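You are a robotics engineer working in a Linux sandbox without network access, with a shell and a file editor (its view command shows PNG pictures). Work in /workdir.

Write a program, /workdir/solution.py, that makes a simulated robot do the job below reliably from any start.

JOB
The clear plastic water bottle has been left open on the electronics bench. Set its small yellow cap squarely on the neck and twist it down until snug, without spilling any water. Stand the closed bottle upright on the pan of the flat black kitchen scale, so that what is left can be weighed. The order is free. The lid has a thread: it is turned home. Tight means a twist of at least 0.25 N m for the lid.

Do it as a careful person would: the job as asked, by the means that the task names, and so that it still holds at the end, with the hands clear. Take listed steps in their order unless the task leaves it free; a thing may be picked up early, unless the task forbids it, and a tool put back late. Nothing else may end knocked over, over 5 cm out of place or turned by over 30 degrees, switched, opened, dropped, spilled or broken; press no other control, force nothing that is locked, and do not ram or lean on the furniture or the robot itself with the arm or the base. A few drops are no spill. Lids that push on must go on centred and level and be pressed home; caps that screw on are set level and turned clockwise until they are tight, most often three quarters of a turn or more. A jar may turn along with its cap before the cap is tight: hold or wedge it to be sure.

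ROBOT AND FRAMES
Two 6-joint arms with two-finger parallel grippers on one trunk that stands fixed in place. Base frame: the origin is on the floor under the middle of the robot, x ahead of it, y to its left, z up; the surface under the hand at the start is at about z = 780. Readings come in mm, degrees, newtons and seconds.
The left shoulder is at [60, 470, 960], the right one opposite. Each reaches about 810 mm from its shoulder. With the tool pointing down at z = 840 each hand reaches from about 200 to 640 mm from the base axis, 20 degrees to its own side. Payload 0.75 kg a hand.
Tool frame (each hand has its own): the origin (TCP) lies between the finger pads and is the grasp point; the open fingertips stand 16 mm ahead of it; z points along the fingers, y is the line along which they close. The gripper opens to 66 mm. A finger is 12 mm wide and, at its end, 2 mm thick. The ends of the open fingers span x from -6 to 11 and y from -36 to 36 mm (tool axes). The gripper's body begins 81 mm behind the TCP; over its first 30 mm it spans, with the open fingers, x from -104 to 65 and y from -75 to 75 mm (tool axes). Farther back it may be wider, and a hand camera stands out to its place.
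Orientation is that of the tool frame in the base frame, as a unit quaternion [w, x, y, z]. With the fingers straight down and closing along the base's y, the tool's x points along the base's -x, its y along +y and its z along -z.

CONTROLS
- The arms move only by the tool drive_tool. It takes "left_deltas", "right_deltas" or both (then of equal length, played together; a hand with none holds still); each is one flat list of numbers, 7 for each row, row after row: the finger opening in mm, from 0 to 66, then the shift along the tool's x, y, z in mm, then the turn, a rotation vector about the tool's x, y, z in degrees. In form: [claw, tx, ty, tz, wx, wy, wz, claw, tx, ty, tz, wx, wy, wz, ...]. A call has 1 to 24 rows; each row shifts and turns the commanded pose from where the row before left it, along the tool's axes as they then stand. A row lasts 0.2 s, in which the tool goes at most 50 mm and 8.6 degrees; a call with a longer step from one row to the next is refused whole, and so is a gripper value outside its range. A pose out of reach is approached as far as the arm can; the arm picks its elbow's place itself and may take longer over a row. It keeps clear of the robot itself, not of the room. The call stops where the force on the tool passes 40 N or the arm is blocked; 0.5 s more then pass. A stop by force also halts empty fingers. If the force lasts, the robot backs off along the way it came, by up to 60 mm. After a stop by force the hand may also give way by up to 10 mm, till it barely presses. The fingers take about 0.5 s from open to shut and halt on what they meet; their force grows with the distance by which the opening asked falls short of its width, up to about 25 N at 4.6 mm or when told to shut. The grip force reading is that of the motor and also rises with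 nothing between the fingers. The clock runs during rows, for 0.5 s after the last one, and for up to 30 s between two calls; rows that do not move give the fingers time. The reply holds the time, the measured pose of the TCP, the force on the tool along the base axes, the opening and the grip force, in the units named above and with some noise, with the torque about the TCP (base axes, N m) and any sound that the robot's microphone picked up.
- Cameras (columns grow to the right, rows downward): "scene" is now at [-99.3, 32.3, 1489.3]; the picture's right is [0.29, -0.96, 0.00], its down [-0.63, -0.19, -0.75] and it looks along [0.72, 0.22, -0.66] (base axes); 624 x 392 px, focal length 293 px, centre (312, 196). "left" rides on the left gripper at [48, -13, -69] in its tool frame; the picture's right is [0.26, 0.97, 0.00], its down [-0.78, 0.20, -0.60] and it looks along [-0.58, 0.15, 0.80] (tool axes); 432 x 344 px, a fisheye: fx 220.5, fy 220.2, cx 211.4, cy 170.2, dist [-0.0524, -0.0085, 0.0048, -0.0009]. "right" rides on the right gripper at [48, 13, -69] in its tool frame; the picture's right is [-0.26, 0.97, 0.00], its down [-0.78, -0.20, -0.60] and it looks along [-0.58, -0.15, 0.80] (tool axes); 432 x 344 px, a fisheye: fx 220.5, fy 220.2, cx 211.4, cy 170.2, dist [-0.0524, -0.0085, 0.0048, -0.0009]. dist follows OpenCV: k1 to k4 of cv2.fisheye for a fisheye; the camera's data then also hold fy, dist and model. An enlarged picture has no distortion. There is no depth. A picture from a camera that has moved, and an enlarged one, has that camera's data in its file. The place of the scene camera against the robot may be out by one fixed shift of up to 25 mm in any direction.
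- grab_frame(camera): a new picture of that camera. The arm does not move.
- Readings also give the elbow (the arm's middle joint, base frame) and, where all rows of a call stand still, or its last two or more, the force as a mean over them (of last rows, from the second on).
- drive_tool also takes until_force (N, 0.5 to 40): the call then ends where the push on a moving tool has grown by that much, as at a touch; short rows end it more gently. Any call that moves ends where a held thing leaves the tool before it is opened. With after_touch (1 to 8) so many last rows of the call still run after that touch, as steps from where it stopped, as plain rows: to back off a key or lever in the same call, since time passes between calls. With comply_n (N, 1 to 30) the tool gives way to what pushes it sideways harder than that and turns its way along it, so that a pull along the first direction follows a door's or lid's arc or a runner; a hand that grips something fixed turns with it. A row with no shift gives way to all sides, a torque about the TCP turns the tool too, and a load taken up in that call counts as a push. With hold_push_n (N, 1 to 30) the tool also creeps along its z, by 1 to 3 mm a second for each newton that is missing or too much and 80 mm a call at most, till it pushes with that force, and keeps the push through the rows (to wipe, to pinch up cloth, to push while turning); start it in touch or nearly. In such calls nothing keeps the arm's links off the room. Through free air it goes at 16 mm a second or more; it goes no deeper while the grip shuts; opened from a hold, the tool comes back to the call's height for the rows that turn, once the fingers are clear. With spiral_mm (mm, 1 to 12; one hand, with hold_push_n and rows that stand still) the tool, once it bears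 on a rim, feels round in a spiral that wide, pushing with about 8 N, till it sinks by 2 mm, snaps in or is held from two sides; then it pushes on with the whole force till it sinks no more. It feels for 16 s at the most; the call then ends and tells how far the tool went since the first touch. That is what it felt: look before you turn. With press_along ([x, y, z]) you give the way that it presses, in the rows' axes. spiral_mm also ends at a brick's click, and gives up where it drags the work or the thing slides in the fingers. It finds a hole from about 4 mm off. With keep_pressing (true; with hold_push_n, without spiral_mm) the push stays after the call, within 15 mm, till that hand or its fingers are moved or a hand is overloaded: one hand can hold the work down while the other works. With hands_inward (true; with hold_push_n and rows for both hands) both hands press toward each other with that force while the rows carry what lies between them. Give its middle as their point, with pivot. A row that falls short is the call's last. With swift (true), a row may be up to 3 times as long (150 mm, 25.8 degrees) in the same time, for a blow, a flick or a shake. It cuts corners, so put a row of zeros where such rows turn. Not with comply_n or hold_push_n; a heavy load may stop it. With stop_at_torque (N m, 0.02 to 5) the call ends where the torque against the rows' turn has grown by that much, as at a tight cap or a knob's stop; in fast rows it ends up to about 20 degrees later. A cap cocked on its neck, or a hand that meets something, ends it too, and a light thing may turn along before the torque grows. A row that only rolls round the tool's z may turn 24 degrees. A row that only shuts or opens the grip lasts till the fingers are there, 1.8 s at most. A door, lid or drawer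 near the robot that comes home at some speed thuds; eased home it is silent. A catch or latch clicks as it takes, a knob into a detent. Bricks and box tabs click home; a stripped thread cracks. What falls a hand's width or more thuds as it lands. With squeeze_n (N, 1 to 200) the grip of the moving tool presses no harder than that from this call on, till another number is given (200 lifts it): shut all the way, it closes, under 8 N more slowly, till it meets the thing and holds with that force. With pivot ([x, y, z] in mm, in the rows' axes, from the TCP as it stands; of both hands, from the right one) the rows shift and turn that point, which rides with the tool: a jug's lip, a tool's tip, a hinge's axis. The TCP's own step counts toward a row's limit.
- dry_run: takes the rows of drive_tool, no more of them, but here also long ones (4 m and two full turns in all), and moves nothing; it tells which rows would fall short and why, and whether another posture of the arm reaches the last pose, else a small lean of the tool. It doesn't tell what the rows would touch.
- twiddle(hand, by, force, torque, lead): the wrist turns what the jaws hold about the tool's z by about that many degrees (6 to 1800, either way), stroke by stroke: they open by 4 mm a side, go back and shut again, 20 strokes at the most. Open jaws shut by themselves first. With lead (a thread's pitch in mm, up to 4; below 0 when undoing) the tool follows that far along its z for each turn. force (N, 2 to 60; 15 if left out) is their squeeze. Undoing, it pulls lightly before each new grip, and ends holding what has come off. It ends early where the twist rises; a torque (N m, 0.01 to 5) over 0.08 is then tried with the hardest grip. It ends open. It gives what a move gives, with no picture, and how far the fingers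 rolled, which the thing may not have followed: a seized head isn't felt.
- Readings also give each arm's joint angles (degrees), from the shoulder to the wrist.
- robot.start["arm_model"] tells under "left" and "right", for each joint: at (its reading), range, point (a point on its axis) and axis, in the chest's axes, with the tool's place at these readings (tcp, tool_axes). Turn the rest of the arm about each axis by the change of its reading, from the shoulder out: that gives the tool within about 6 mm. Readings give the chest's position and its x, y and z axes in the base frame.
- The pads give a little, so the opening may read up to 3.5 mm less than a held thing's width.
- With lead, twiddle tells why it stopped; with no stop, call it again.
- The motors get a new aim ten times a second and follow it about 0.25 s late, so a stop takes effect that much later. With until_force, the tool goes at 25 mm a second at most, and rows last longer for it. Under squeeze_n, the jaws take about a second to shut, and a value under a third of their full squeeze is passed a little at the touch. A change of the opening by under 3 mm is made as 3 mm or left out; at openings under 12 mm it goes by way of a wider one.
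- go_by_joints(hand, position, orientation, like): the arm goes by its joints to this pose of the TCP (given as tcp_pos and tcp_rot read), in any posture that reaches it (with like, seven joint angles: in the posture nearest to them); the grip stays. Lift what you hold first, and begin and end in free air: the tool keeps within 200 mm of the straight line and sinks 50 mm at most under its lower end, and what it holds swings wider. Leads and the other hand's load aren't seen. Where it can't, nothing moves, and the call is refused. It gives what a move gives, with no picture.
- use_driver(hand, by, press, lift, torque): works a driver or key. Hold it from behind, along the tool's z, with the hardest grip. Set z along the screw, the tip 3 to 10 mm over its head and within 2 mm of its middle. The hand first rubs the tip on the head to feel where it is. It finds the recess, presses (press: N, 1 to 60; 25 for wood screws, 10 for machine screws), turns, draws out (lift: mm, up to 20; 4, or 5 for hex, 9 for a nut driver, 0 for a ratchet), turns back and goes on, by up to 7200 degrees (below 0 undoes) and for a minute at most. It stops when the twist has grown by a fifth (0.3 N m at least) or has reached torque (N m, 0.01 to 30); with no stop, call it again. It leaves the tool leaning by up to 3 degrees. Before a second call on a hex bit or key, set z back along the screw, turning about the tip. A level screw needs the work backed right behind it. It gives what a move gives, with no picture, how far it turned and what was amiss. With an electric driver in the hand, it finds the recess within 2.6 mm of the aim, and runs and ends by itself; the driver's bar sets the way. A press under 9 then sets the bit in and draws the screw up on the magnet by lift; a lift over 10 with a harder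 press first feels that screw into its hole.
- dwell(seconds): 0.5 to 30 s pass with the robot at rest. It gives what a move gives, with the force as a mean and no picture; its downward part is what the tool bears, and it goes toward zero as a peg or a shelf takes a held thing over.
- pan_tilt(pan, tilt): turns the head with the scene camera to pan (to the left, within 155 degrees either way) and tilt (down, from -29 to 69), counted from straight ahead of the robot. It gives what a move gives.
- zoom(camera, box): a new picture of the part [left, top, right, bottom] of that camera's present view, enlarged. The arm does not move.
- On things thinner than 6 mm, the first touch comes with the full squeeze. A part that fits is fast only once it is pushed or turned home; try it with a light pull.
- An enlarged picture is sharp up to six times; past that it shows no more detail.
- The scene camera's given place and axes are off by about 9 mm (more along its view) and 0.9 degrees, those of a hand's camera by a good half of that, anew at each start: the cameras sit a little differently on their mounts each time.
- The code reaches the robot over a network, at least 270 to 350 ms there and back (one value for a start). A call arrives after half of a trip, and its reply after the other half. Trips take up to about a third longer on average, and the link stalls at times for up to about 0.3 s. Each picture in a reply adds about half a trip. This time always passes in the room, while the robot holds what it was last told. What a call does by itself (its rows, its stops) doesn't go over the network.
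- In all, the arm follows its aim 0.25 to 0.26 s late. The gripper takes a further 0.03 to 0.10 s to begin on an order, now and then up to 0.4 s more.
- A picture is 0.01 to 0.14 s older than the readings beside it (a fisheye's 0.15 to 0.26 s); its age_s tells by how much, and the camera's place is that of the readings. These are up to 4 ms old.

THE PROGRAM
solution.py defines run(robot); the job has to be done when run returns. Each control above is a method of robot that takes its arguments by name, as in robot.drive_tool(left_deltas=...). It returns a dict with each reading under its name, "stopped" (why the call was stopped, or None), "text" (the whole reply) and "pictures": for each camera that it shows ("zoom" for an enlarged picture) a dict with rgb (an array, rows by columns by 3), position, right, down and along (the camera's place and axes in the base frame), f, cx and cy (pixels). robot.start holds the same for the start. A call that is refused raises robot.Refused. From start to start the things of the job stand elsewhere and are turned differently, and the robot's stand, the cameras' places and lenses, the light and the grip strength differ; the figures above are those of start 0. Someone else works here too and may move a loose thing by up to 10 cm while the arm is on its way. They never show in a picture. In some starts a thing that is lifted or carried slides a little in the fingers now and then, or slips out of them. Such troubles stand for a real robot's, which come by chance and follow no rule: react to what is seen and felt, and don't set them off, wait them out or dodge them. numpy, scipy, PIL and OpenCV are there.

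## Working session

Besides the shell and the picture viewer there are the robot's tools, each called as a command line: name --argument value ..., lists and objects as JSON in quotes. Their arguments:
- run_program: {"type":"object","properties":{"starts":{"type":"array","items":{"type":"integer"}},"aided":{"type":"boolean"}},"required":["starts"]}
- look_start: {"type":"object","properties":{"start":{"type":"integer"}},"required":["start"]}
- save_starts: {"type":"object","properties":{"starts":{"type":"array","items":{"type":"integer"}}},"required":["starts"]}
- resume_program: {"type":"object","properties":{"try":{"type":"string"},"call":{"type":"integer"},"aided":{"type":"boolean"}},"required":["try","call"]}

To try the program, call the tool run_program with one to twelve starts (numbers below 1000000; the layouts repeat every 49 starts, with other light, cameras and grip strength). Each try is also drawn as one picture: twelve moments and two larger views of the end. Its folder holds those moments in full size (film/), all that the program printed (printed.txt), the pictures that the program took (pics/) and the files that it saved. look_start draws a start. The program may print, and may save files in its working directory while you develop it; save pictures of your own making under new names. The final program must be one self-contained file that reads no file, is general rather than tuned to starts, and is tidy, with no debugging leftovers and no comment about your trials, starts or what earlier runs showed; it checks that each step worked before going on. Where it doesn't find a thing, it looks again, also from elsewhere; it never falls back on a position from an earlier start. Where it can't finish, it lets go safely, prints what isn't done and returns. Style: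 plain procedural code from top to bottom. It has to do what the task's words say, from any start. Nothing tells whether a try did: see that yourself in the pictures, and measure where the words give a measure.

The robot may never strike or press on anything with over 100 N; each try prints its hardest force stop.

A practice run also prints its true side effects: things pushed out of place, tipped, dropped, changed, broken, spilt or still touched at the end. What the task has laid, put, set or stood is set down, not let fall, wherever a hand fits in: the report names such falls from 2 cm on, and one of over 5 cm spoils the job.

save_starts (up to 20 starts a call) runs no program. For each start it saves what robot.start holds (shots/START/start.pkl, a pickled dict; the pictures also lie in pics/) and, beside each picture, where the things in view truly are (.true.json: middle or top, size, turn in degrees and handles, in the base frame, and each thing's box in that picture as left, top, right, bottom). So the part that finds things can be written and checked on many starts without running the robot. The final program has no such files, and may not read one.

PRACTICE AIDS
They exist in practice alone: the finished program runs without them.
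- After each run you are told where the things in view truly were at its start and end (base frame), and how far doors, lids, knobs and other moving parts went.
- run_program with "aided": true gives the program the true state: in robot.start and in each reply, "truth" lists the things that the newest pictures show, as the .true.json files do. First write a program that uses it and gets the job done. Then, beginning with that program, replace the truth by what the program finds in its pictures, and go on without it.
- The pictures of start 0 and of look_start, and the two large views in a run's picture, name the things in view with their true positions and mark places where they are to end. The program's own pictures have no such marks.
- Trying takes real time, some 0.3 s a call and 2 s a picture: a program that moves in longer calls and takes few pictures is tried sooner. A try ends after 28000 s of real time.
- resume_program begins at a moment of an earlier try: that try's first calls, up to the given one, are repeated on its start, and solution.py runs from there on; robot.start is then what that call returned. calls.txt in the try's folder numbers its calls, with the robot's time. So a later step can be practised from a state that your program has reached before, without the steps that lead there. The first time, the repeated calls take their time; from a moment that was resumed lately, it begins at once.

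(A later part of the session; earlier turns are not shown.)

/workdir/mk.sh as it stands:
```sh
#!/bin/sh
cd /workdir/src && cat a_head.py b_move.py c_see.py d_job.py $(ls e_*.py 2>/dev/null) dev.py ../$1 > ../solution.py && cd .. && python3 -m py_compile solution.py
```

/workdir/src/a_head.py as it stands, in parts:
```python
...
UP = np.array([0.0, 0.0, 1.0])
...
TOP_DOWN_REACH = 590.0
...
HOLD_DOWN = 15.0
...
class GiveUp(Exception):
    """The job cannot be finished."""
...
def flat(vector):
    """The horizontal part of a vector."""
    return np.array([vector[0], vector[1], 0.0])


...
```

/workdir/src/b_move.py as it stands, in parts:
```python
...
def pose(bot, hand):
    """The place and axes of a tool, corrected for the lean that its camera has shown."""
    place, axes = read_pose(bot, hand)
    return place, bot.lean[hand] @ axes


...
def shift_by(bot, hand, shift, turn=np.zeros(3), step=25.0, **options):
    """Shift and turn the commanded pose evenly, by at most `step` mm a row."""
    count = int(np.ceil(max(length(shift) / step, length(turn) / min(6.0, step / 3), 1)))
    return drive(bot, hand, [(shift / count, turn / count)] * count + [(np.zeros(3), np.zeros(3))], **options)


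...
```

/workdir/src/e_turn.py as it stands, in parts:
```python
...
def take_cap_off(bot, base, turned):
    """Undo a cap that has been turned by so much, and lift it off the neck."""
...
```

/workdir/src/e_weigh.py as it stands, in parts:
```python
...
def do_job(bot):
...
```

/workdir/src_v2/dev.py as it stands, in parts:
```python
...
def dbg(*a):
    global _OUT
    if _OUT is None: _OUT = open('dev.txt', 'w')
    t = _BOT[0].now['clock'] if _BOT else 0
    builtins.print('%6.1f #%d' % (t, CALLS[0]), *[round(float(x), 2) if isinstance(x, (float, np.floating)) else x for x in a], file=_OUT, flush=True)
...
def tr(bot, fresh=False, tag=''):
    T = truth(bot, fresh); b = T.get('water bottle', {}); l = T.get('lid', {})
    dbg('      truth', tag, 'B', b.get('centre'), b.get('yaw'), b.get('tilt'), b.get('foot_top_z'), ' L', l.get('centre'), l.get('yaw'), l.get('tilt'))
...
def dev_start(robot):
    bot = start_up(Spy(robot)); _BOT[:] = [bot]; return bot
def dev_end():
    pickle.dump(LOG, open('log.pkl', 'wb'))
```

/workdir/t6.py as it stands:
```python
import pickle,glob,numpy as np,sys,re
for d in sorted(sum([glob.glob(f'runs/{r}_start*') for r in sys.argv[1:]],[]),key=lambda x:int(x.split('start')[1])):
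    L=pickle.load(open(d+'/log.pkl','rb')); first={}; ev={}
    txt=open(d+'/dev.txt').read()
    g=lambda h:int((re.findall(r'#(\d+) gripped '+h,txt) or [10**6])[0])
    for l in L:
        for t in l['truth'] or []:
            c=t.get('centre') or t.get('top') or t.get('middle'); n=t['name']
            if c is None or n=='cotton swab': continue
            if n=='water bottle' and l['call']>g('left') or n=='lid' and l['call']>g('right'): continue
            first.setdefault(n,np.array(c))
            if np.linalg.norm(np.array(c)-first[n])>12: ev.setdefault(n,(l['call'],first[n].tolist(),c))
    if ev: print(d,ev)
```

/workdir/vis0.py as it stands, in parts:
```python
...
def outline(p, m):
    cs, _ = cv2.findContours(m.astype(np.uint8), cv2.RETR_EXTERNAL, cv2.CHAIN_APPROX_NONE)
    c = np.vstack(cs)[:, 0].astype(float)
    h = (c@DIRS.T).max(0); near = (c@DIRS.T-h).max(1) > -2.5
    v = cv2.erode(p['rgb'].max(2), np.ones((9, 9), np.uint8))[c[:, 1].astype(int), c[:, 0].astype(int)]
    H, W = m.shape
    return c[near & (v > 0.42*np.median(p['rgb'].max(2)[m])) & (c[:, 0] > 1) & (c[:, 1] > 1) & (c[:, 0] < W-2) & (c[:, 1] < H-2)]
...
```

run_program --starts '[21,22,23,26,27,28,29,30,31,32,33,34]' --aided true

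```text
start 21: the program ran to its end; ended at 563 s after 428 calls; force stops 0; side effects: none; picture: runs/036_start21/film.png
truly, at the start (base frame, mm): water bottle middle [452.0, 47.0, 886.0], turned -153.0 degrees; kitchen scale pan top [675.0, -140.0, 798.0], turned -90.0 degrees; lid middle [450.0, -100.0, 786.0], turned -90.0 degrees
truly, at the end (base frame, mm): water bottle middle [668.0, -137.0, 904.0], turned 164.0 degrees; kitchen scale pan top [675.0, -140.0, 798.0], turned -90.0 degrees; propeller tray middle [577.0, 500.0, 789.0], turned -90.0 degrees; lid middle [668.0, -137.0, 1008.0], turned -9.0 degrees; kitchen scale tare button middle [571.0, -195.0, 799.0], slid to -0.0 (shut 0.0, open 2.0); throttle stick middle [641.0, 182.0, 840.0], turned to -0.0 degrees (shut 0.0, open 48.0)
truly, parts that move: kitchen scale tare button slides from 0 (shut) to 2 (open) mm: -0 at the start, -0 to -0 on the way, -0 at the end; throttle stick turns from 0 (shut) to 48 (open) degrees: -0 at the start, -0 to -0 on the way, -0 at the end; arming switch turns from 0 (shut) to 40 (open) degrees: -0 at the start, -0 to -0 on the way, -0 at the end; pitch stick turns from 0 (shut) to 24 (open) degrees: -0 at the start, -0 to -0 on the way, -0 at the end; radio power key slides from 0 (shut) to 2 (open) mm: -0 at the start, -0 to -0 on the way, -0 at the end; flux remover spray trigger turns from 0 (shut) to 20 (open) degrees: -0 at the start, -0 to -0 on the way, -0 at the end
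Done: the cap is tight and the bottle stands on the pan.

start 22: the program ran to its end; ended at 445 s after 342 calls; force stops 0; side effects: none; picture: runs/036_start22/film.png
truly, at the start (base frame, mm): water bottle middle [452.0, 22.0, 886.0], turned 113.0 degrees; kitchen scale pan top [675.0, -190.0, 798.0], turned -90.0 degrees; lid middle [450.0, -150.0, 786.0], turned -90.0 degrees
truly, at the end (base frame, mm): water bottle middle [663.0, -196.0, 904.0], turned 94.0 degrees; propeller tray middle [577.0, 450.0, 789.0], turned -90.0 degrees; lid middle [663.0, -196.0, 1008.0], turned 8.0 degrees; kitchen scale tare button middle [571.0, -245.0, 799.0], slid to -0.0 (shut 0.0, open 2.0); throttle stick middle [641.0, 132.0, 840.0], turned to -0.0 degrees (shut 0.0, open 48.0)
truly, parts that move: kitchen scale tare button slides from 0 (shut) to 2 (open) mm: -0 at the start, -0 to -0 on the way, -0 at the end; throttle stick turns from 0 (shut) to 48 (open) degrees: -0 at the start, -0 to -0 on the way, -0 at the end; pitch stick turns from 0 (shut) to 24 (open) degrees: -0 at the start, -0 to -0 on the way, -0 at the end; radio power key slides from 0 (shut) to 2 (open) mm: -0 at the start, -0 to -0 on the way, -0 at the end; arming switch turns from 0 (shut) to 40 (open) degrees: -0 at the start, -0 to -0 on the way, -0 at the end; flux remover spray trigger turns from 0 (shut) to 20 (open) degrees: -0 at the start, -0 to -0 on the way, -0 at the end
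Done: the cap is tight and the bottle stands on the pan.

start 23: the program ran to its end; ended at 549 s after 414 calls; force stops 0; side effects: none; picture: runs/036_start23/film.png
truly, at the start (base frame, mm): water bottle middle [494.0, 186.0, 886.0], turned 138.0 degrees; kitchen scale pan top [675.0, -90.0, 798.0], turned -90.0 degrees; lid middle [450.0, -50.0, 786.0], turned -90.0 degrees
truly, at the end (base frame, mm): water bottle middle [685.0, -90.0, 904.0], turned 81.0 degrees; kitchen scale pan top [675.0, -90.0, 798.0], turned -90.0 degrees; throttle stick middle [641.0, 232.0, 840.0], turned to -0.0 degrees (shut 0.0, open 48.0); propeller tray middle [577.0, 550.0, 789.0], turned -90.0 degrees; kitchen scale tare button middle [571.0, -145.0, 799.0], slid to -0.0 (shut 0.0, open 2.0); arming switch middle [676.0, 251.0, 832.0], turned to -0.0 degrees (shut 0.0, open 40.0); radio power key middle [649.0, 190.0, 820.0], slid to -0.0 (shut 0.0, open 2.0)
truly, parts that move: kitchen scale tare button slides from 0 (shut) to 2 (open) mm: -0 at the start, -0 to -0 on the way, -0 at the end; throttle stick turns from 0 (shut) to 48 (open) degrees: -0 at the start, -0 to -0 on the way, -0 at the end; radio power key slides from 0 (shut) to 2 (open) mm: -0 at the start, -0 to -0 on the way, -0 at the end; pitch stick turns from 0 (shut) to 24 (open) degrees: -0 at the start, -0 to -0 on the way, -0 at the end; arming switch turns from 0 (shut) to 40 (open) degrees: -0 at the start, -0 to -0 on the way, -0 at the end; flux remover spray trigger turns from 0 (shut) to 20 (open) degrees: -0 at the start, -0 to -0 on the way, -0 at the end
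Done: the cap is tight and the bottle stands on the pan.

start 26: the program ran to its end; ended at 497 s after 369 calls; force stops 0; side effects: none; picture: runs/036_start26/film.png
truly, at the start (base frame, mm): water bottle middle [361.0, 63.0, 886.0], turned 133.0 degrees; kitchen scale pan top [675.0, -90.0, 798.0], turned -90.0 degrees; lid middle [450.0, -50.0, 786.0], turned -90.0 degrees
truly, at the end (base frame, mm): water bottle middle [663.0, -72.0, 904.0], turned 109.0 degrees; throttle stick middle [641.0, 232.0, 840.0], turned to -0.0 degrees (shut 0.0, open 48.0); propeller tray middle [577.0, 550.0, 789.0], turned -90.0 degrees; arming switch middle [676.0, 251.0, 832.0], turned to -0.0 degrees (shut 0.0, open 40.0); radio power key middle [649.0, 190.0, 820.0], slid to -0.0 (shut 0.0, open 2.0); kitchen scale tare button middle [571.0, -145.0, 799.0], slid to -0.0 (shut 0.0, open 2.0); radio transmitter middle [649.0, 190.0, 800.0], turned -90.0 degrees; pitch stick middle [649.0, 148.0, 842.0], turned to -0.0 degrees (shut 0.0, open 24.0); lid middle [663.0, -72.0, 1008.0], turned -4.0 degrees
truly, parts that move: throttle stick turns from 0 (shut) to 48 (open) degrees: -0 at the start, -0 to -0 on the way, -0 at the end; arming switch turns from 0 (shut) to 40 (open) degrees: -0 at the start, -0 to -0 on the way, -0 at the end; radio power key slides from 0 (shut) to 2 (open) mm: -0 at the start, -0 to -0 on the way, -0 at the end; kitchen scale tare button slides from 0 (shut) to 2 (open) mm: -0 at the start, -0 to -0 on the way, -0 at the end; pitch stick turns from 0 (shut) to 24 (open) degrees: -0 at the start, -0 to -0 on the way, -0 at the end; flux remover spray trigger turns from 0 (shut) to 20 (open) degrees: -0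 at the start, -0 to -0 on the way, -0 at the end
Done: the cap is tight and the bottle stands on the pan.

start 27: the program ran to its end; ended at 618 s after 487 calls; force stops 0; side effects: none; picture: runs/036_start27/film.png
truly, at the start (base frame, mm): water bottle middle [416.0, 1.0, 886.0], turned 112.0 degrees; kitchen scale pan top [675.0, -140.0, 798.0], turned -90.0 degrees; lid middle [450.0, -100.0, 786.0], turned -90.0 degrees
truly, at the end (base frame, mm): water bottle middle [680.0, -149.0, 904.0], turned 56.0 degrees; kitchen scale pan top [675.0, -140.0, 798.0], turned -90.0 degrees; kitchen scale tare button middle [571.0, -195.0, 799.0], slid to -0.0 (shut 0.0, open 2.0); lid middle [680.0, -149.0, 1008.0], turned -109.0 degrees; propeller tray middle [577.0, 500.0, 789.0], turned -90.0 degrees; throttle stick middle [641.0, 182.0, 840.0], turned to -0.0 degrees (shut 0.0, open 48.0); arming switch middle [676.0, 201.0, 832.0], turned to -0.0 degrees (shut 0.0, open 40.0)
truly, parts that move: kitchen scale tare button slides from 0 (shut) to 2 (open) mm: -0 at the start, -0 to -0 on the way, -0 at the end; throttle stick turns from 0 (shut) to 48 (open) degrees: -0 at the start, -0 to -0 on the way, -0 at the end; arming switch turns from 0 (shut) to 40 (open) degrees: -0 at the start, -0 to -0 on the way, -0 at the end; pitch stick turns from 0 (shut) to 24 (open) degrees: -0 at the start, -0 to -0 on the way, -0 at the end; radio power key slides from 0 (shut) to 2 (open) mm: -0 at the start, -0 to -0 on the way, -0 at the end; flux remover spray trigger turns from 0 (shut) to 20 (open) degrees: -0 at the start, -0 to -0 on the way, -0 at the end
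Done: the cap is tight and the bottle stands on the pan.

start 28: the program ran to its end; ended at 468 s after 354 calls; force stops 0; side effects: none; picture: runs/036_start28/film.png
truly, at the start (base frame, mm): water bottle middle [470.0, 175.0, 886.0], turned 138.0 degrees; kitchen scale pan top [675.0, -90.0, 798.0], turned -90.0 degrees; lid middle [450.0, -50.0, 786.0], turned -90.0 degrees; radio transmitter middle [649.0, 190.0, 800.0], turned -90.0 degrees
truly, at the end (base frame, mm): water bottle middle [680.0, -88.0, 904.0], turned 76.0 degrees; kitchen scale pan top [675.0, -90.0, 798.0], turned -90.0 degrees; throttle stick middle [641.0, 232.0, 840.0], turned to -0.0 degrees (shut 0.0, open 48.0); propeller tray middle [577.0, 550.0, 789.0], turned -90.0 degrees; arming switch middle [676.0, 251.0, 832.0], turned to -0.0 degrees (shut 0.0, open 40.0); radio power key middle [649.0, 190.0, 820.0], slid to -0.0 (shut 0.0, open 2.0); kitchen scale tare button middle [571.0, -145.0, 799.0], slid to -0.0 (shut 0.0, open 2.0); radio transmitter middle [649.0, 190.0, 800.0], turned -90.0 degrees; pitch stick middle [649.0, 148.0, 842.0], turned to -0.0 degrees (shut 0.0, open 24.0)
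truly, parts that move: kitchen scale tare button slides from 0 (shut) to 2 (open) mm: -0 at the start, -0 to -0 on the way, -0 at the end; radio power key slides from 0 (shut) to 2 (open) mm: -0 at the start, -0 to -0 on the way, -0 at the end; pitch stick turns from 0 (shut) to 24 (open) degrees: -0 at the start, -0 to -0 on the way, -0 at the end; arming switch turns from 0 (shut) to 40 (open) degrees: -0 at the start, -0 to -0 on the way, -0 at the end; throttle stick turns from 0 (shut) to 48 (open) degrees: -0 at the start, -0 to -0 on the way, -0 at the end; flux remover spray trigger turns from 0 (shut) to 20 (open) degrees: -0 at the start, -0 to -0 on the way, -0 at the end
Done: the cap is tight and the bottle stands on the pan.

start 29: the program ran to its end; ended at 571 s after 406 calls; force stops 0; side effects: none; picture: runs/036_start29/film.png
truly, at the start (base frame, mm): water bottle middle [389.0, 14.0, 886.0], turned 171.0 degrees; kitchen scale pan top [675.0, -90.0, 798.0], turned -90.0 degrees; lid middle [450.0, -50.0, 786.0], turned -90.0 degrees
truly, at the end (base frame, mm): water bottle middle [678.0, -90.0, 904.0], turned 143.0 degrees; kitchen scale pan top [675.0, -90.0, 798.0], turned -90.0 degrees; throttle stick middle [641.0, 232.0, 840.0], turned to -0.0 degrees (shut 0.0, open 48.0); propeller tray middle [577.0, 550.0, 789.0], turned -90.0 degrees; kitchen scale tare button middle [571.0, -145.0, 799.0], slid to -0.0 (shut 0.0, open 2.0); arming switch middle [676.0, 251.0, 832.0], turned to -0.0 degrees (shut 0.0, open 40.0); mug middle [640.0, -510.0, 787.0], turned -90.0 degrees; radio power key middle [649.0, 190.0, 820.0], slid to -0.0 (shut 0.0, open 2.0); lid middle [678.0, -90.0, 1008.0], turned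 -9.0 degrees; radio transmitter middle [649.0, 190.0, 800.0], turned -90.0 degrees
truly, parts that move: throttle stick turns from 0 (shut) to 48 (open) degrees: -0 at the start, -0 to -0 on the way, -0 at the end; kitchen scale tare button slides from 0 (shut) to 2 (open) mm: -0 at the start, -0 to -0 on the way, -0 at the end; radio power key slides from 0 (shut) to 2 (open) mm: -0 at the start, -0 to -0 on the way, -0 at the end; pitch stick turns from 0 (shut) to 24 (open) degrees: -0 at the start, -0 to -0 on the way, -0 at the end; arming switch turns from 0 (shut) to 40 (open) degrees: -0 at the start, -0 to -0 on the way, -0 at the end; flux remover spray trigger turns from 0 (shut) to 20 (open) degrees: -0 at the start, -0 to -0 on the way, -0 at the end
Done: the cap is tight and the bottle stands on the pan.

start 30: the program ran to its end; ended at 579 s after 439 calls; force stops 0; side effects: none; picture: runs/036_start30/film.png
truly, at the start (base frame, mm): water bottle middle [419.0, 98.0, 886.0], turned 17.0 degrees; kitchen scale pan top [675.0, -90.0, 798.0], turned -90.0 degrees; lid middle [450.0, -50.0, 786.0], turned -90.0 degrees; radio transmitter middle [649.0, 190.0, 800.0], turned -90.0 degrees
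truly, at the end (base frame, mm): water bottle middle [673.0, -91.0, 904.0], turned -21.0 degrees; kitchen scale pan top [675.0, -90.0, 798.0], turned -90.0 degrees; throttle stick middle [641.0, 232.0, 840.0], turned to -0.0 degrees (shut 0.0, open 48.0); propeller tray middle [577.0, 550.0, 789.0], turned -90.0 degrees; kitchen scale tare button middle [571.0, -145.0, 799.0], slid to -0.0 (shut 0.0, open 2.0); arming switch middle [676.0, 251.0, 832.0], turned to -0.0 degrees (shut 0.0, open 40.0); lid middle [673.0, -91.0, 1008.0], turned -22.0 degrees; radio power key middle [649.0, 190.0, 820.0], slid to -0.0 (shut 0.0, open 2.0); radio transmitter middle [649.0, 190.0, 800.0], turned -90.0 degrees; pitch stick middle [649.0, 148.0, 842.0], turned to -0.0 degrees (shut 0.0, open 24.0)
truly, parts that move: throttle stick turns from 0 (shut) to 48 (open) degrees: -0 at the start, -0 to -0 on the way, -0 at the end; kitchen scale tare button slides from 0 (shut) to 2 (open) mm: -0 at the start, -0 to -0 on the way, -0 at the end; pitch stick turns from 0 (shut) to 24 (open) degrees: -0 at the start, -0 to -0 on the way, -0 at the end; radio power key slides from 0 (shut) to 2 (open) mm: -0 at the start, -0 to -0 on the way, -0 at the end; arming switch turns from 0 (shut) to 40 (open) degrees: -0 at the start, -0 to -0 on the way, -0 at the end; flux remover spray trigger turns from 0 (shut) to 20 (open) degrees: -0 at the start, -0 to -0 on the way, -0 at the end
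Done: the cap is tight and the bottle stands on the pan.

start 31: the program ran to its end; ended at 618 s after 502 calls; force stops 0; side effects: none; picture: runs/036_start31/film.png
truly, at the start (base frame, mm): water bottle middle [372.0, -64.0, 886.0], turned 129.0 degrees; kitchen scale pan top [675.0, -140.0, 798.0], turned -90.0 degrees; lid middle [450.0, -100.0, 786.0], turned -90.0 degrees; kitchen scale middle [657.0, -140.0, 789.0], turned -90.0 degrees
truly, at the end (base frame, mm): water bottle middle [681.0, -142.0, 904.0], turned 94.0 degrees; kitchen scale pan top [675.0, -140.0, 798.0], turned -90.0 degrees; propeller tray middle [577.0, 500.0, 789.0], turned -90.0 degrees; kitchen scale tare button middle [571.0, -195.0, 799.0], slid to -0.0 (shut 0.0, open 2.0); lid middle [681.0, -142.0, 1008.0], turned -23.0 degrees; throttle stick middle [641.0, 182.0, 840.0], turned to -0.0 degrees (shut 0.0, open 48.0); arming switch middle [676.0, 201.0, 832.0], turned to -0.0 degrees (shut 0.0, open 40.0)
truly, parts that move: kitchen scale tare button slides from 0 (shut) to 2 (open) mm: -0 at the start, -0 to -0 on the way, -0 at the end; throttle stick turns from 0 (shut) to 48 (open) degrees: -0 at the start, -0 to -0 on the way, -0 at the end; pitch stick turns from 0 (shut) to 24 (open) degrees: -0 at the start, -0 to -0 on the way, -0 at the end; radio power key slides from 0 (shut) to 2 (open) mm: -0 at the start, -0 to -0 on the way, -0 at the end; arming switch turns from 0 (shut) to 40 (open) degrees: -0 at the start, -0 to -0 on the way, -0 at the end; flux remover spray trigger turns from 0 (shut) to 20 (open) degrees: -0 at the start, -0 to -0 on the way, -0 at the end
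Done: the cap is tight and the bottle stands on the pan.

start 32: the program ran to its end; ended at 550 s after 453 calls; force stops 0; side effects: none; picture: runs/036_start32/film.png
truly, at the start (base frame, mm): water bottle middle [379.0, -99.0, 886.0], turned -158.0 degrees; kitchen scale pan top [675.0, -190.0, 798.0], turned -90.0 degrees
truly, at the end (base frame, mm): water bottle middle [687.0, -193.0, 904.0], turned 159.0 degrees; kitchen scale pan top [675.0, -190.0, 798.0], turned -90.0 degrees; kitchen scale tare button middle [571.0, -245.0, 799.0], slid to -0.0 (shut 0.0, open 2.0); lid middle [687.0, -193.0, 1008.0], turned -14.0 degrees; propeller tray middle [577.0, 450.0, 789.0], turned -90.0 degrees; throttle stick middle [641.0, 132.0, 840.0], turned to -0.0 degrees (shut 0.0, open 48.0)
truly, parts that move: kitchen scale tare button slides from 0 (shut) to 2 (open) mm: -0 at the start, -0 to -0 on the way, -0 at the end; throttle stick turns from 0 (shut) to 48 (open) degrees: -0 at the start, -0 to -0 on the way, -0 at the end; pitch stick turns from 0 (shut) to 24 (open) degrees: -0 at the start, -0 to -0 on the way, -0 at the end; radio power key slides from 0 (shut) to 2 (open) mm: -0 at the start, -0 to -0 on the way, -0 at the end; arming switch turns from 0 (shut) to 40 (open) degrees: -0 at the start, -0 to -0 on the way, -0 at the end; flux remover spray trigger turns from 0 (shut) to 20 (open) degrees: -0 at the start, -0 to -0 on the way, -0 at the end
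Done: the cap is tight and the bottle stands on the pan.

start 33: the program ran to its end; ended at 553 s after 411 calls; force stops 0; side effects: none; picture: runs/036_start33/film.png
truly, at the start (base frame, mm): water bottle middle [452.0, 74.0, 886.0], turned 32.0 degrees; kitchen scale pan top [675.0, -140.0, 798.0], turned -90.0 degrees; lid middle [450.0, -100.0, 786.0], turned -90.0 degrees
truly, at the end (base frame, mm): water bottle middle [677.0, -127.0, 904.0], turned -13.0 degrees; kitchen scale pan top [675.0, -140.0, 798.0], turned -90.0 degrees; propeller tray middle [577.0, 500.0, 789.0], turned -90.0 degrees; kitchen scale tare button middle [571.0, -195.0, 799.0], slid to -0.0 (shut 0.0, open 2.0); throttle stick middle [641.0, 182.0, 840.0], turned to -0.0 degrees (shut 0.0, open 48.0); lid middle [677.0, -127.0, 1008.0], turned -11.0 degrees
truly, parts that move: kitchen scale tare button slides from 0 (shut) to 2 (open) mm: -0 at the start, -0 to -0 on the way, -0 at the end; throttle stick turns from 0 (shut) to 48 (open) degrees: -0 at the start, -0 to -0 on the way, -0 at the end; arming switch turns from 0 (shut) to 40 (open) degrees: -0 at the start, -0 to -0 on the way, -0 at the end; radio power key slides from 0 (shut) to 2 (open) mm: -0 at the start, -0 to -0 on the way, -0 at the end; pitch stick turns from 0 (shut) to 24 (open) degrees: -0 at the start, -0 to -0 on the way, -0 at the end; flux remover spray trigger turns from 0 (shut) to 20 (open) degrees: -0 at the start, -0 to -0 on the way, -0 at the end
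Done: the cap is tight and the bottle stands on the pan.

start 34: the program ran to its end; ended at 538 s after 424 calls; force stops 0; side effects: none; picture: runs/036_start34/film.png
truly, at the start (base frame, mm): water bottle middle [442.0, -8.0, 886.0], turned 117.0 degrees; kitchen scale pan top [675.0, -190.0, 798.0], turned -90.0 degrees; lid middle [450.0, -150.0, 786.0], turned -90.0 degrees
truly, at the end (base frame, mm): water bottle middle [667.0, -186.0, 904.0], turned 78.0 degrees; lid middle [667.0, -186.0, 1008.0], turned -12.0 degrees; propeller tray middle [577.0, 450.0, 789.0], turned -90.0 degrees; kitchen scale tare button middle [571.0, -245.0, 799.0], slid to -0.0 (shut 0.0, open 2.0)
truly, parts that move: kitchen scale tare button slides from 0 (shut) to 2 (open) mm: -0 at the start, -0 to -0 on the way, -0 at the end; pitch stick turns from 0 (shut) to 24 (open) degrees: -0 at the start, -0 to -0 on the way, -0 at the end; throttle stick turns from 0 (shut) to 48 (open) degrees: -0 at the start, -0 to -0 on the way, -0 at the end; arming switch turns from 0 (shut) to 40 (open) degrees: -0 at the start, -0 to -0 on the way, -0 at the end; radio power key slides from 0 (shut) to 2 (open) mm: -0 at the start, -0 to -0 on the way, -0 at the end; flux remover spray trigger turns from 0 (shut) to 20 (open) degrees: -0 at the start, -0 to -0 on the way, -0 at the end
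Done: the cap is tight and the bottle stands on the pan.
```

```bash
cd /workdir; python3 ev.py 036; python3 tw.py 036; cat tw.py; python3 t6.py 036
```

```text
start21 L22.8@24 c3 SLID L23.2@63 c8 L22.8@108 R30.4@139 c13 L35.6@198 gap-7.4 T272.0:0.48 R28.2@349 c16 off [-1.94 -0.65 0. ]
start22 L23.0@21 R30.6@53 c9 L35.6@104 gap-7.6 T272.0:0.47 R29.5@265 c16 off [-7.36 -6.06 0. ]
start23 L22.8@25 c8 L23.4@75 R30.6@108 c17 L35.3@178 gap-7.8 T284.0:0.48 R28.7@335 c16 off [18.09 3.26 0. ]
start26 L23.3@23 R30.5@57 c11 L36.5@112 gap-7.0 T272.0:0.48 R28.6@282 c18 off [-3.98 11.82 0. ]
start27 L23.0@24 c15 L23.0@83 R31.2@116 c12 L35.4@174 gap0.7 gap-6.1 T355.0:0.45 R27.0@386 c21 off [ 14.21 -10.82 0. ]
start28 L23.0@23 R30.8@57 c16 L34.6@122 gap-6.7 T280.0:0.51 R30.0@276 c16 off [11.14 -0.97 0. ]
start29 L22.9@25 c11 L22.7@78 R31.0@111 c12 L35.7@165 gap-8.5 T280.0:0.46 R26.2@327 c16 off [10.09 3.2 0. ]
start30 L23.9@20 c7 L23.1@68 R30.9@100 c12 L35.9@162 gap-6.7 T276.0:0.5 R28.1@352 c18 off [5.25 0.32 0. ]
start31 L22.6@26 c11 L22.9@158 R31.1@190 c13 L37.0@252 gap-7.3 T280.0:0.47 R27.4@427 c15 off [13. -7.06 0. ]
start32 L23.2@22 c7 L22.8@137 R30.4@166 c12 L35.7@222 gap-7.3 T272.0:0.47 R27.0@371 c17 off [19.3 -0.73 0. ]
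start33 L22.6@27 c8 L22.6@76 R30.4@101 c13 L36.1@157 gap-7.1 T272.0:0.47 R27.4@332 c16 off [6.71 5.74 0. ]
start34 L22.8@26 c9 L23.1@77 R30.7@101 capslid(4,20) c12 L37.1@156 capslid(4,20) capslid(3,24) gap-7.9 T272.0:0.51 R28.7@337 c18 off [-4.06 0.76 0. ]
036_start21 z0 993.0 net 266 end 265 bottle -1.0 hand 272.0 peak 0.48 last 0.48 leftw 35.6
036_start22 z0 994.0 net 263 end 263 bottle 0.0 hand 272.0 peak 0.47 last 0.47 leftw 35.6
036_start23 z0 993.0 net 262 end 261 bottle 5.0 hand 284.0 peak 0.48 last 0.48 leftw 35.3
036_start26 z0 993.0 net 263 end 263 bottle 0.0 hand 272.0 peak 0.48 last 0.48 leftw 36.5
036_start27 z0 994.0 net 347 end 347 bottle 0.0 hand 355.0 peak 0.45 last 0.45 leftw 35.4
036_start28 z0 993.0 net 262 end 262 bottle 10.0 hand 280.0 peak 0.51 last 0.51 leftw 34.6
036_start29 z0 993.0 net 263 end 263 bottle 1.0 hand 280.0 peak 0.46 last 0.46 leftw 35.7
036_start30 z0 993.0 net 265 end 265 bottle -1.0 hand 276.0 peak 0.5 last 0.5 leftw 35.9
036_start31 z0 993.0 net 266 end 265 bottle -1.0 hand 280.0 peak 0.47 last 0.47 leftw 37.0
036_start32 z0 993.0 net 263 end 262 bottle 7.0 hand 272.0 peak 0.47 last 0.47 leftw 35.7
036_start33 z0 993.0 net 263 end 263 bottle 2.0 hand 272.0 peak 0.47 last 0.47 leftw 36.1
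036_start34 z0 993.0 net 265 end 265 bottle 2.0 hand 272.0 peak 0.51 last 0.51 leftw 37.1
import re,glob,sys
def nums(s): return [float(x) for x in re.findall(r'-?\d+\.?\d*',s)]
for r in sys.argv[1:]:
  for d in sorted(glob.glob(f'runs/{r}_start*'),key=lambda x:int(x.split('start')[1])):
    L=open(d+'/dev.txt').read().split('\n')
    try: i=[k for k,l in enumerate(L) if 'checkpoint seated' in l][-1]; j=[k for k,l in enumerate(L) if 'checkpoint tight' in l][0]
    except IndexError: continue
    T=[l for l in L[i-3:] if 'truth' in l and 'None' not in l]; Tt=[l for l in L[i-3:j] if 'truth' in l and 'None' not in l]
    y=lambda l:(nums(l.split(' B ')[1])[3],nums(l.split(' L ')[1])[3],nums(l.split(' L ')[1])[2])
    a,b,c=y(T[0]),y(Tt[-1]),y(T[-1])
    tw=[nums(l.split('twist')[1]) for l in L[i:j] if ' twist' in l]
    w=[re.search(r' w ([\d.]+)',l)[1] for l in L[:i] if 'gripped left' in l][-1]
    print(d.split('/')[1],'z0',a[2],'net %.0f end %.0f'%(((a[1]-a[0])-(b[1]-b[0]))%360,((a[1]-a[0])-(c[1]-c[0]))%360),'bottle',a[0]-b[0],'hand',tw[-1][0],'peak',max(t[1] for t in tw),'last',tw[-1][1],'leftw',w)
```

```bash
cd /workdir; cat > e23.py <<'EOF'
KNOWN = {21:(452,47),22:(452,22),23:(494,186),26:(361,63),27:(416,1),28:(470,175),29:(389,14),30:(419,98),31:(372,-64),32:(379,-99),33:(452,74),34:(442,-8)}
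def run(robot):
  global TOP_DOWN_REACH, search_bench, find_scale, screw_cap, measure_fit, follow_scale
  bot = dev_start(robot)
  b = [t for t in robot.start['truth'] if t['name']=='water bottle'][0]['centre']
  k = min(KNOWN, key=lambda k: np.hypot(KNOWN[k][0]-b[0], KNOWN[k][1]-b[1]))
  dbg('TEST', k)
  once = set()
  def first(x):
    if x in once: return False
    once.add(x); return True
  if k in (21, 22):
    old_screw = screw_cap
    def screw_cap(bot):
      if not first('screw'): return old_screw(bot)
      ok = old_screw(bot)
      base = flat(pose(bot,'right')[0]) + (pose(bot,'right')[0][2]-12)*UP
      shift_by(bot, "left", -HOLD_DOWN * UP, step=4)
      take_cap_off(bot, base, 272)
      shift_by(bot, "left", HOLD_DOWN * UP, step=4)
      dbg('TAKEN OFF'); tr(bot, True)
      return False
  if k in (23, 26): TOP_DOWN_REACH = 520
  off = {27: {'ring': (0,100,0), 'closed': (70,70,0)}, 28: {'ring': (0,-100,0), 'closed': (-70,70,0)}, 29: {'cap': (70,-70,0), 'ring': (100,0,0)}, 30: {'cap': (-70,70,0), 'ring': (-100,0,0)}}.get(k, {})
  old_search = search_bench
  cnt = {}
  def search_bench(bot, outline, height):
    c = old_search(bot, outline, height); n = outline.__name__.split('_')[0]
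    cnt[n] = cnt.get(n, 0) + 1
    if c is not None and n in off and cnt[n] <= (2 if n == 'closed' else 1):
      dbg('FAKE', n, off[n]); c = c + off[n]
    return c
  if k in (31, 32):
    old_scale = find_scale
    def find_scale(bot, bench):
      s = old_scale(bot, bench); s.pan = s.pan + ((0,100,0) if k == 31 else (-50,-85,0)); return s
  if k == 33:
    old_fit = measure_fit
    def measure_fit(bot, ring, span):
      if first('fit'): return old_fit(bot, ring, span)
      raise GiveUp('test')
  if k == 34:
    def follow_scale(bot, scale): raise GiveUp('test')
  try:
    do_job(bot)
  finally:
    dev_end()
EOF
./mk.sh e23.py && echo ok
```

```text
ok
```

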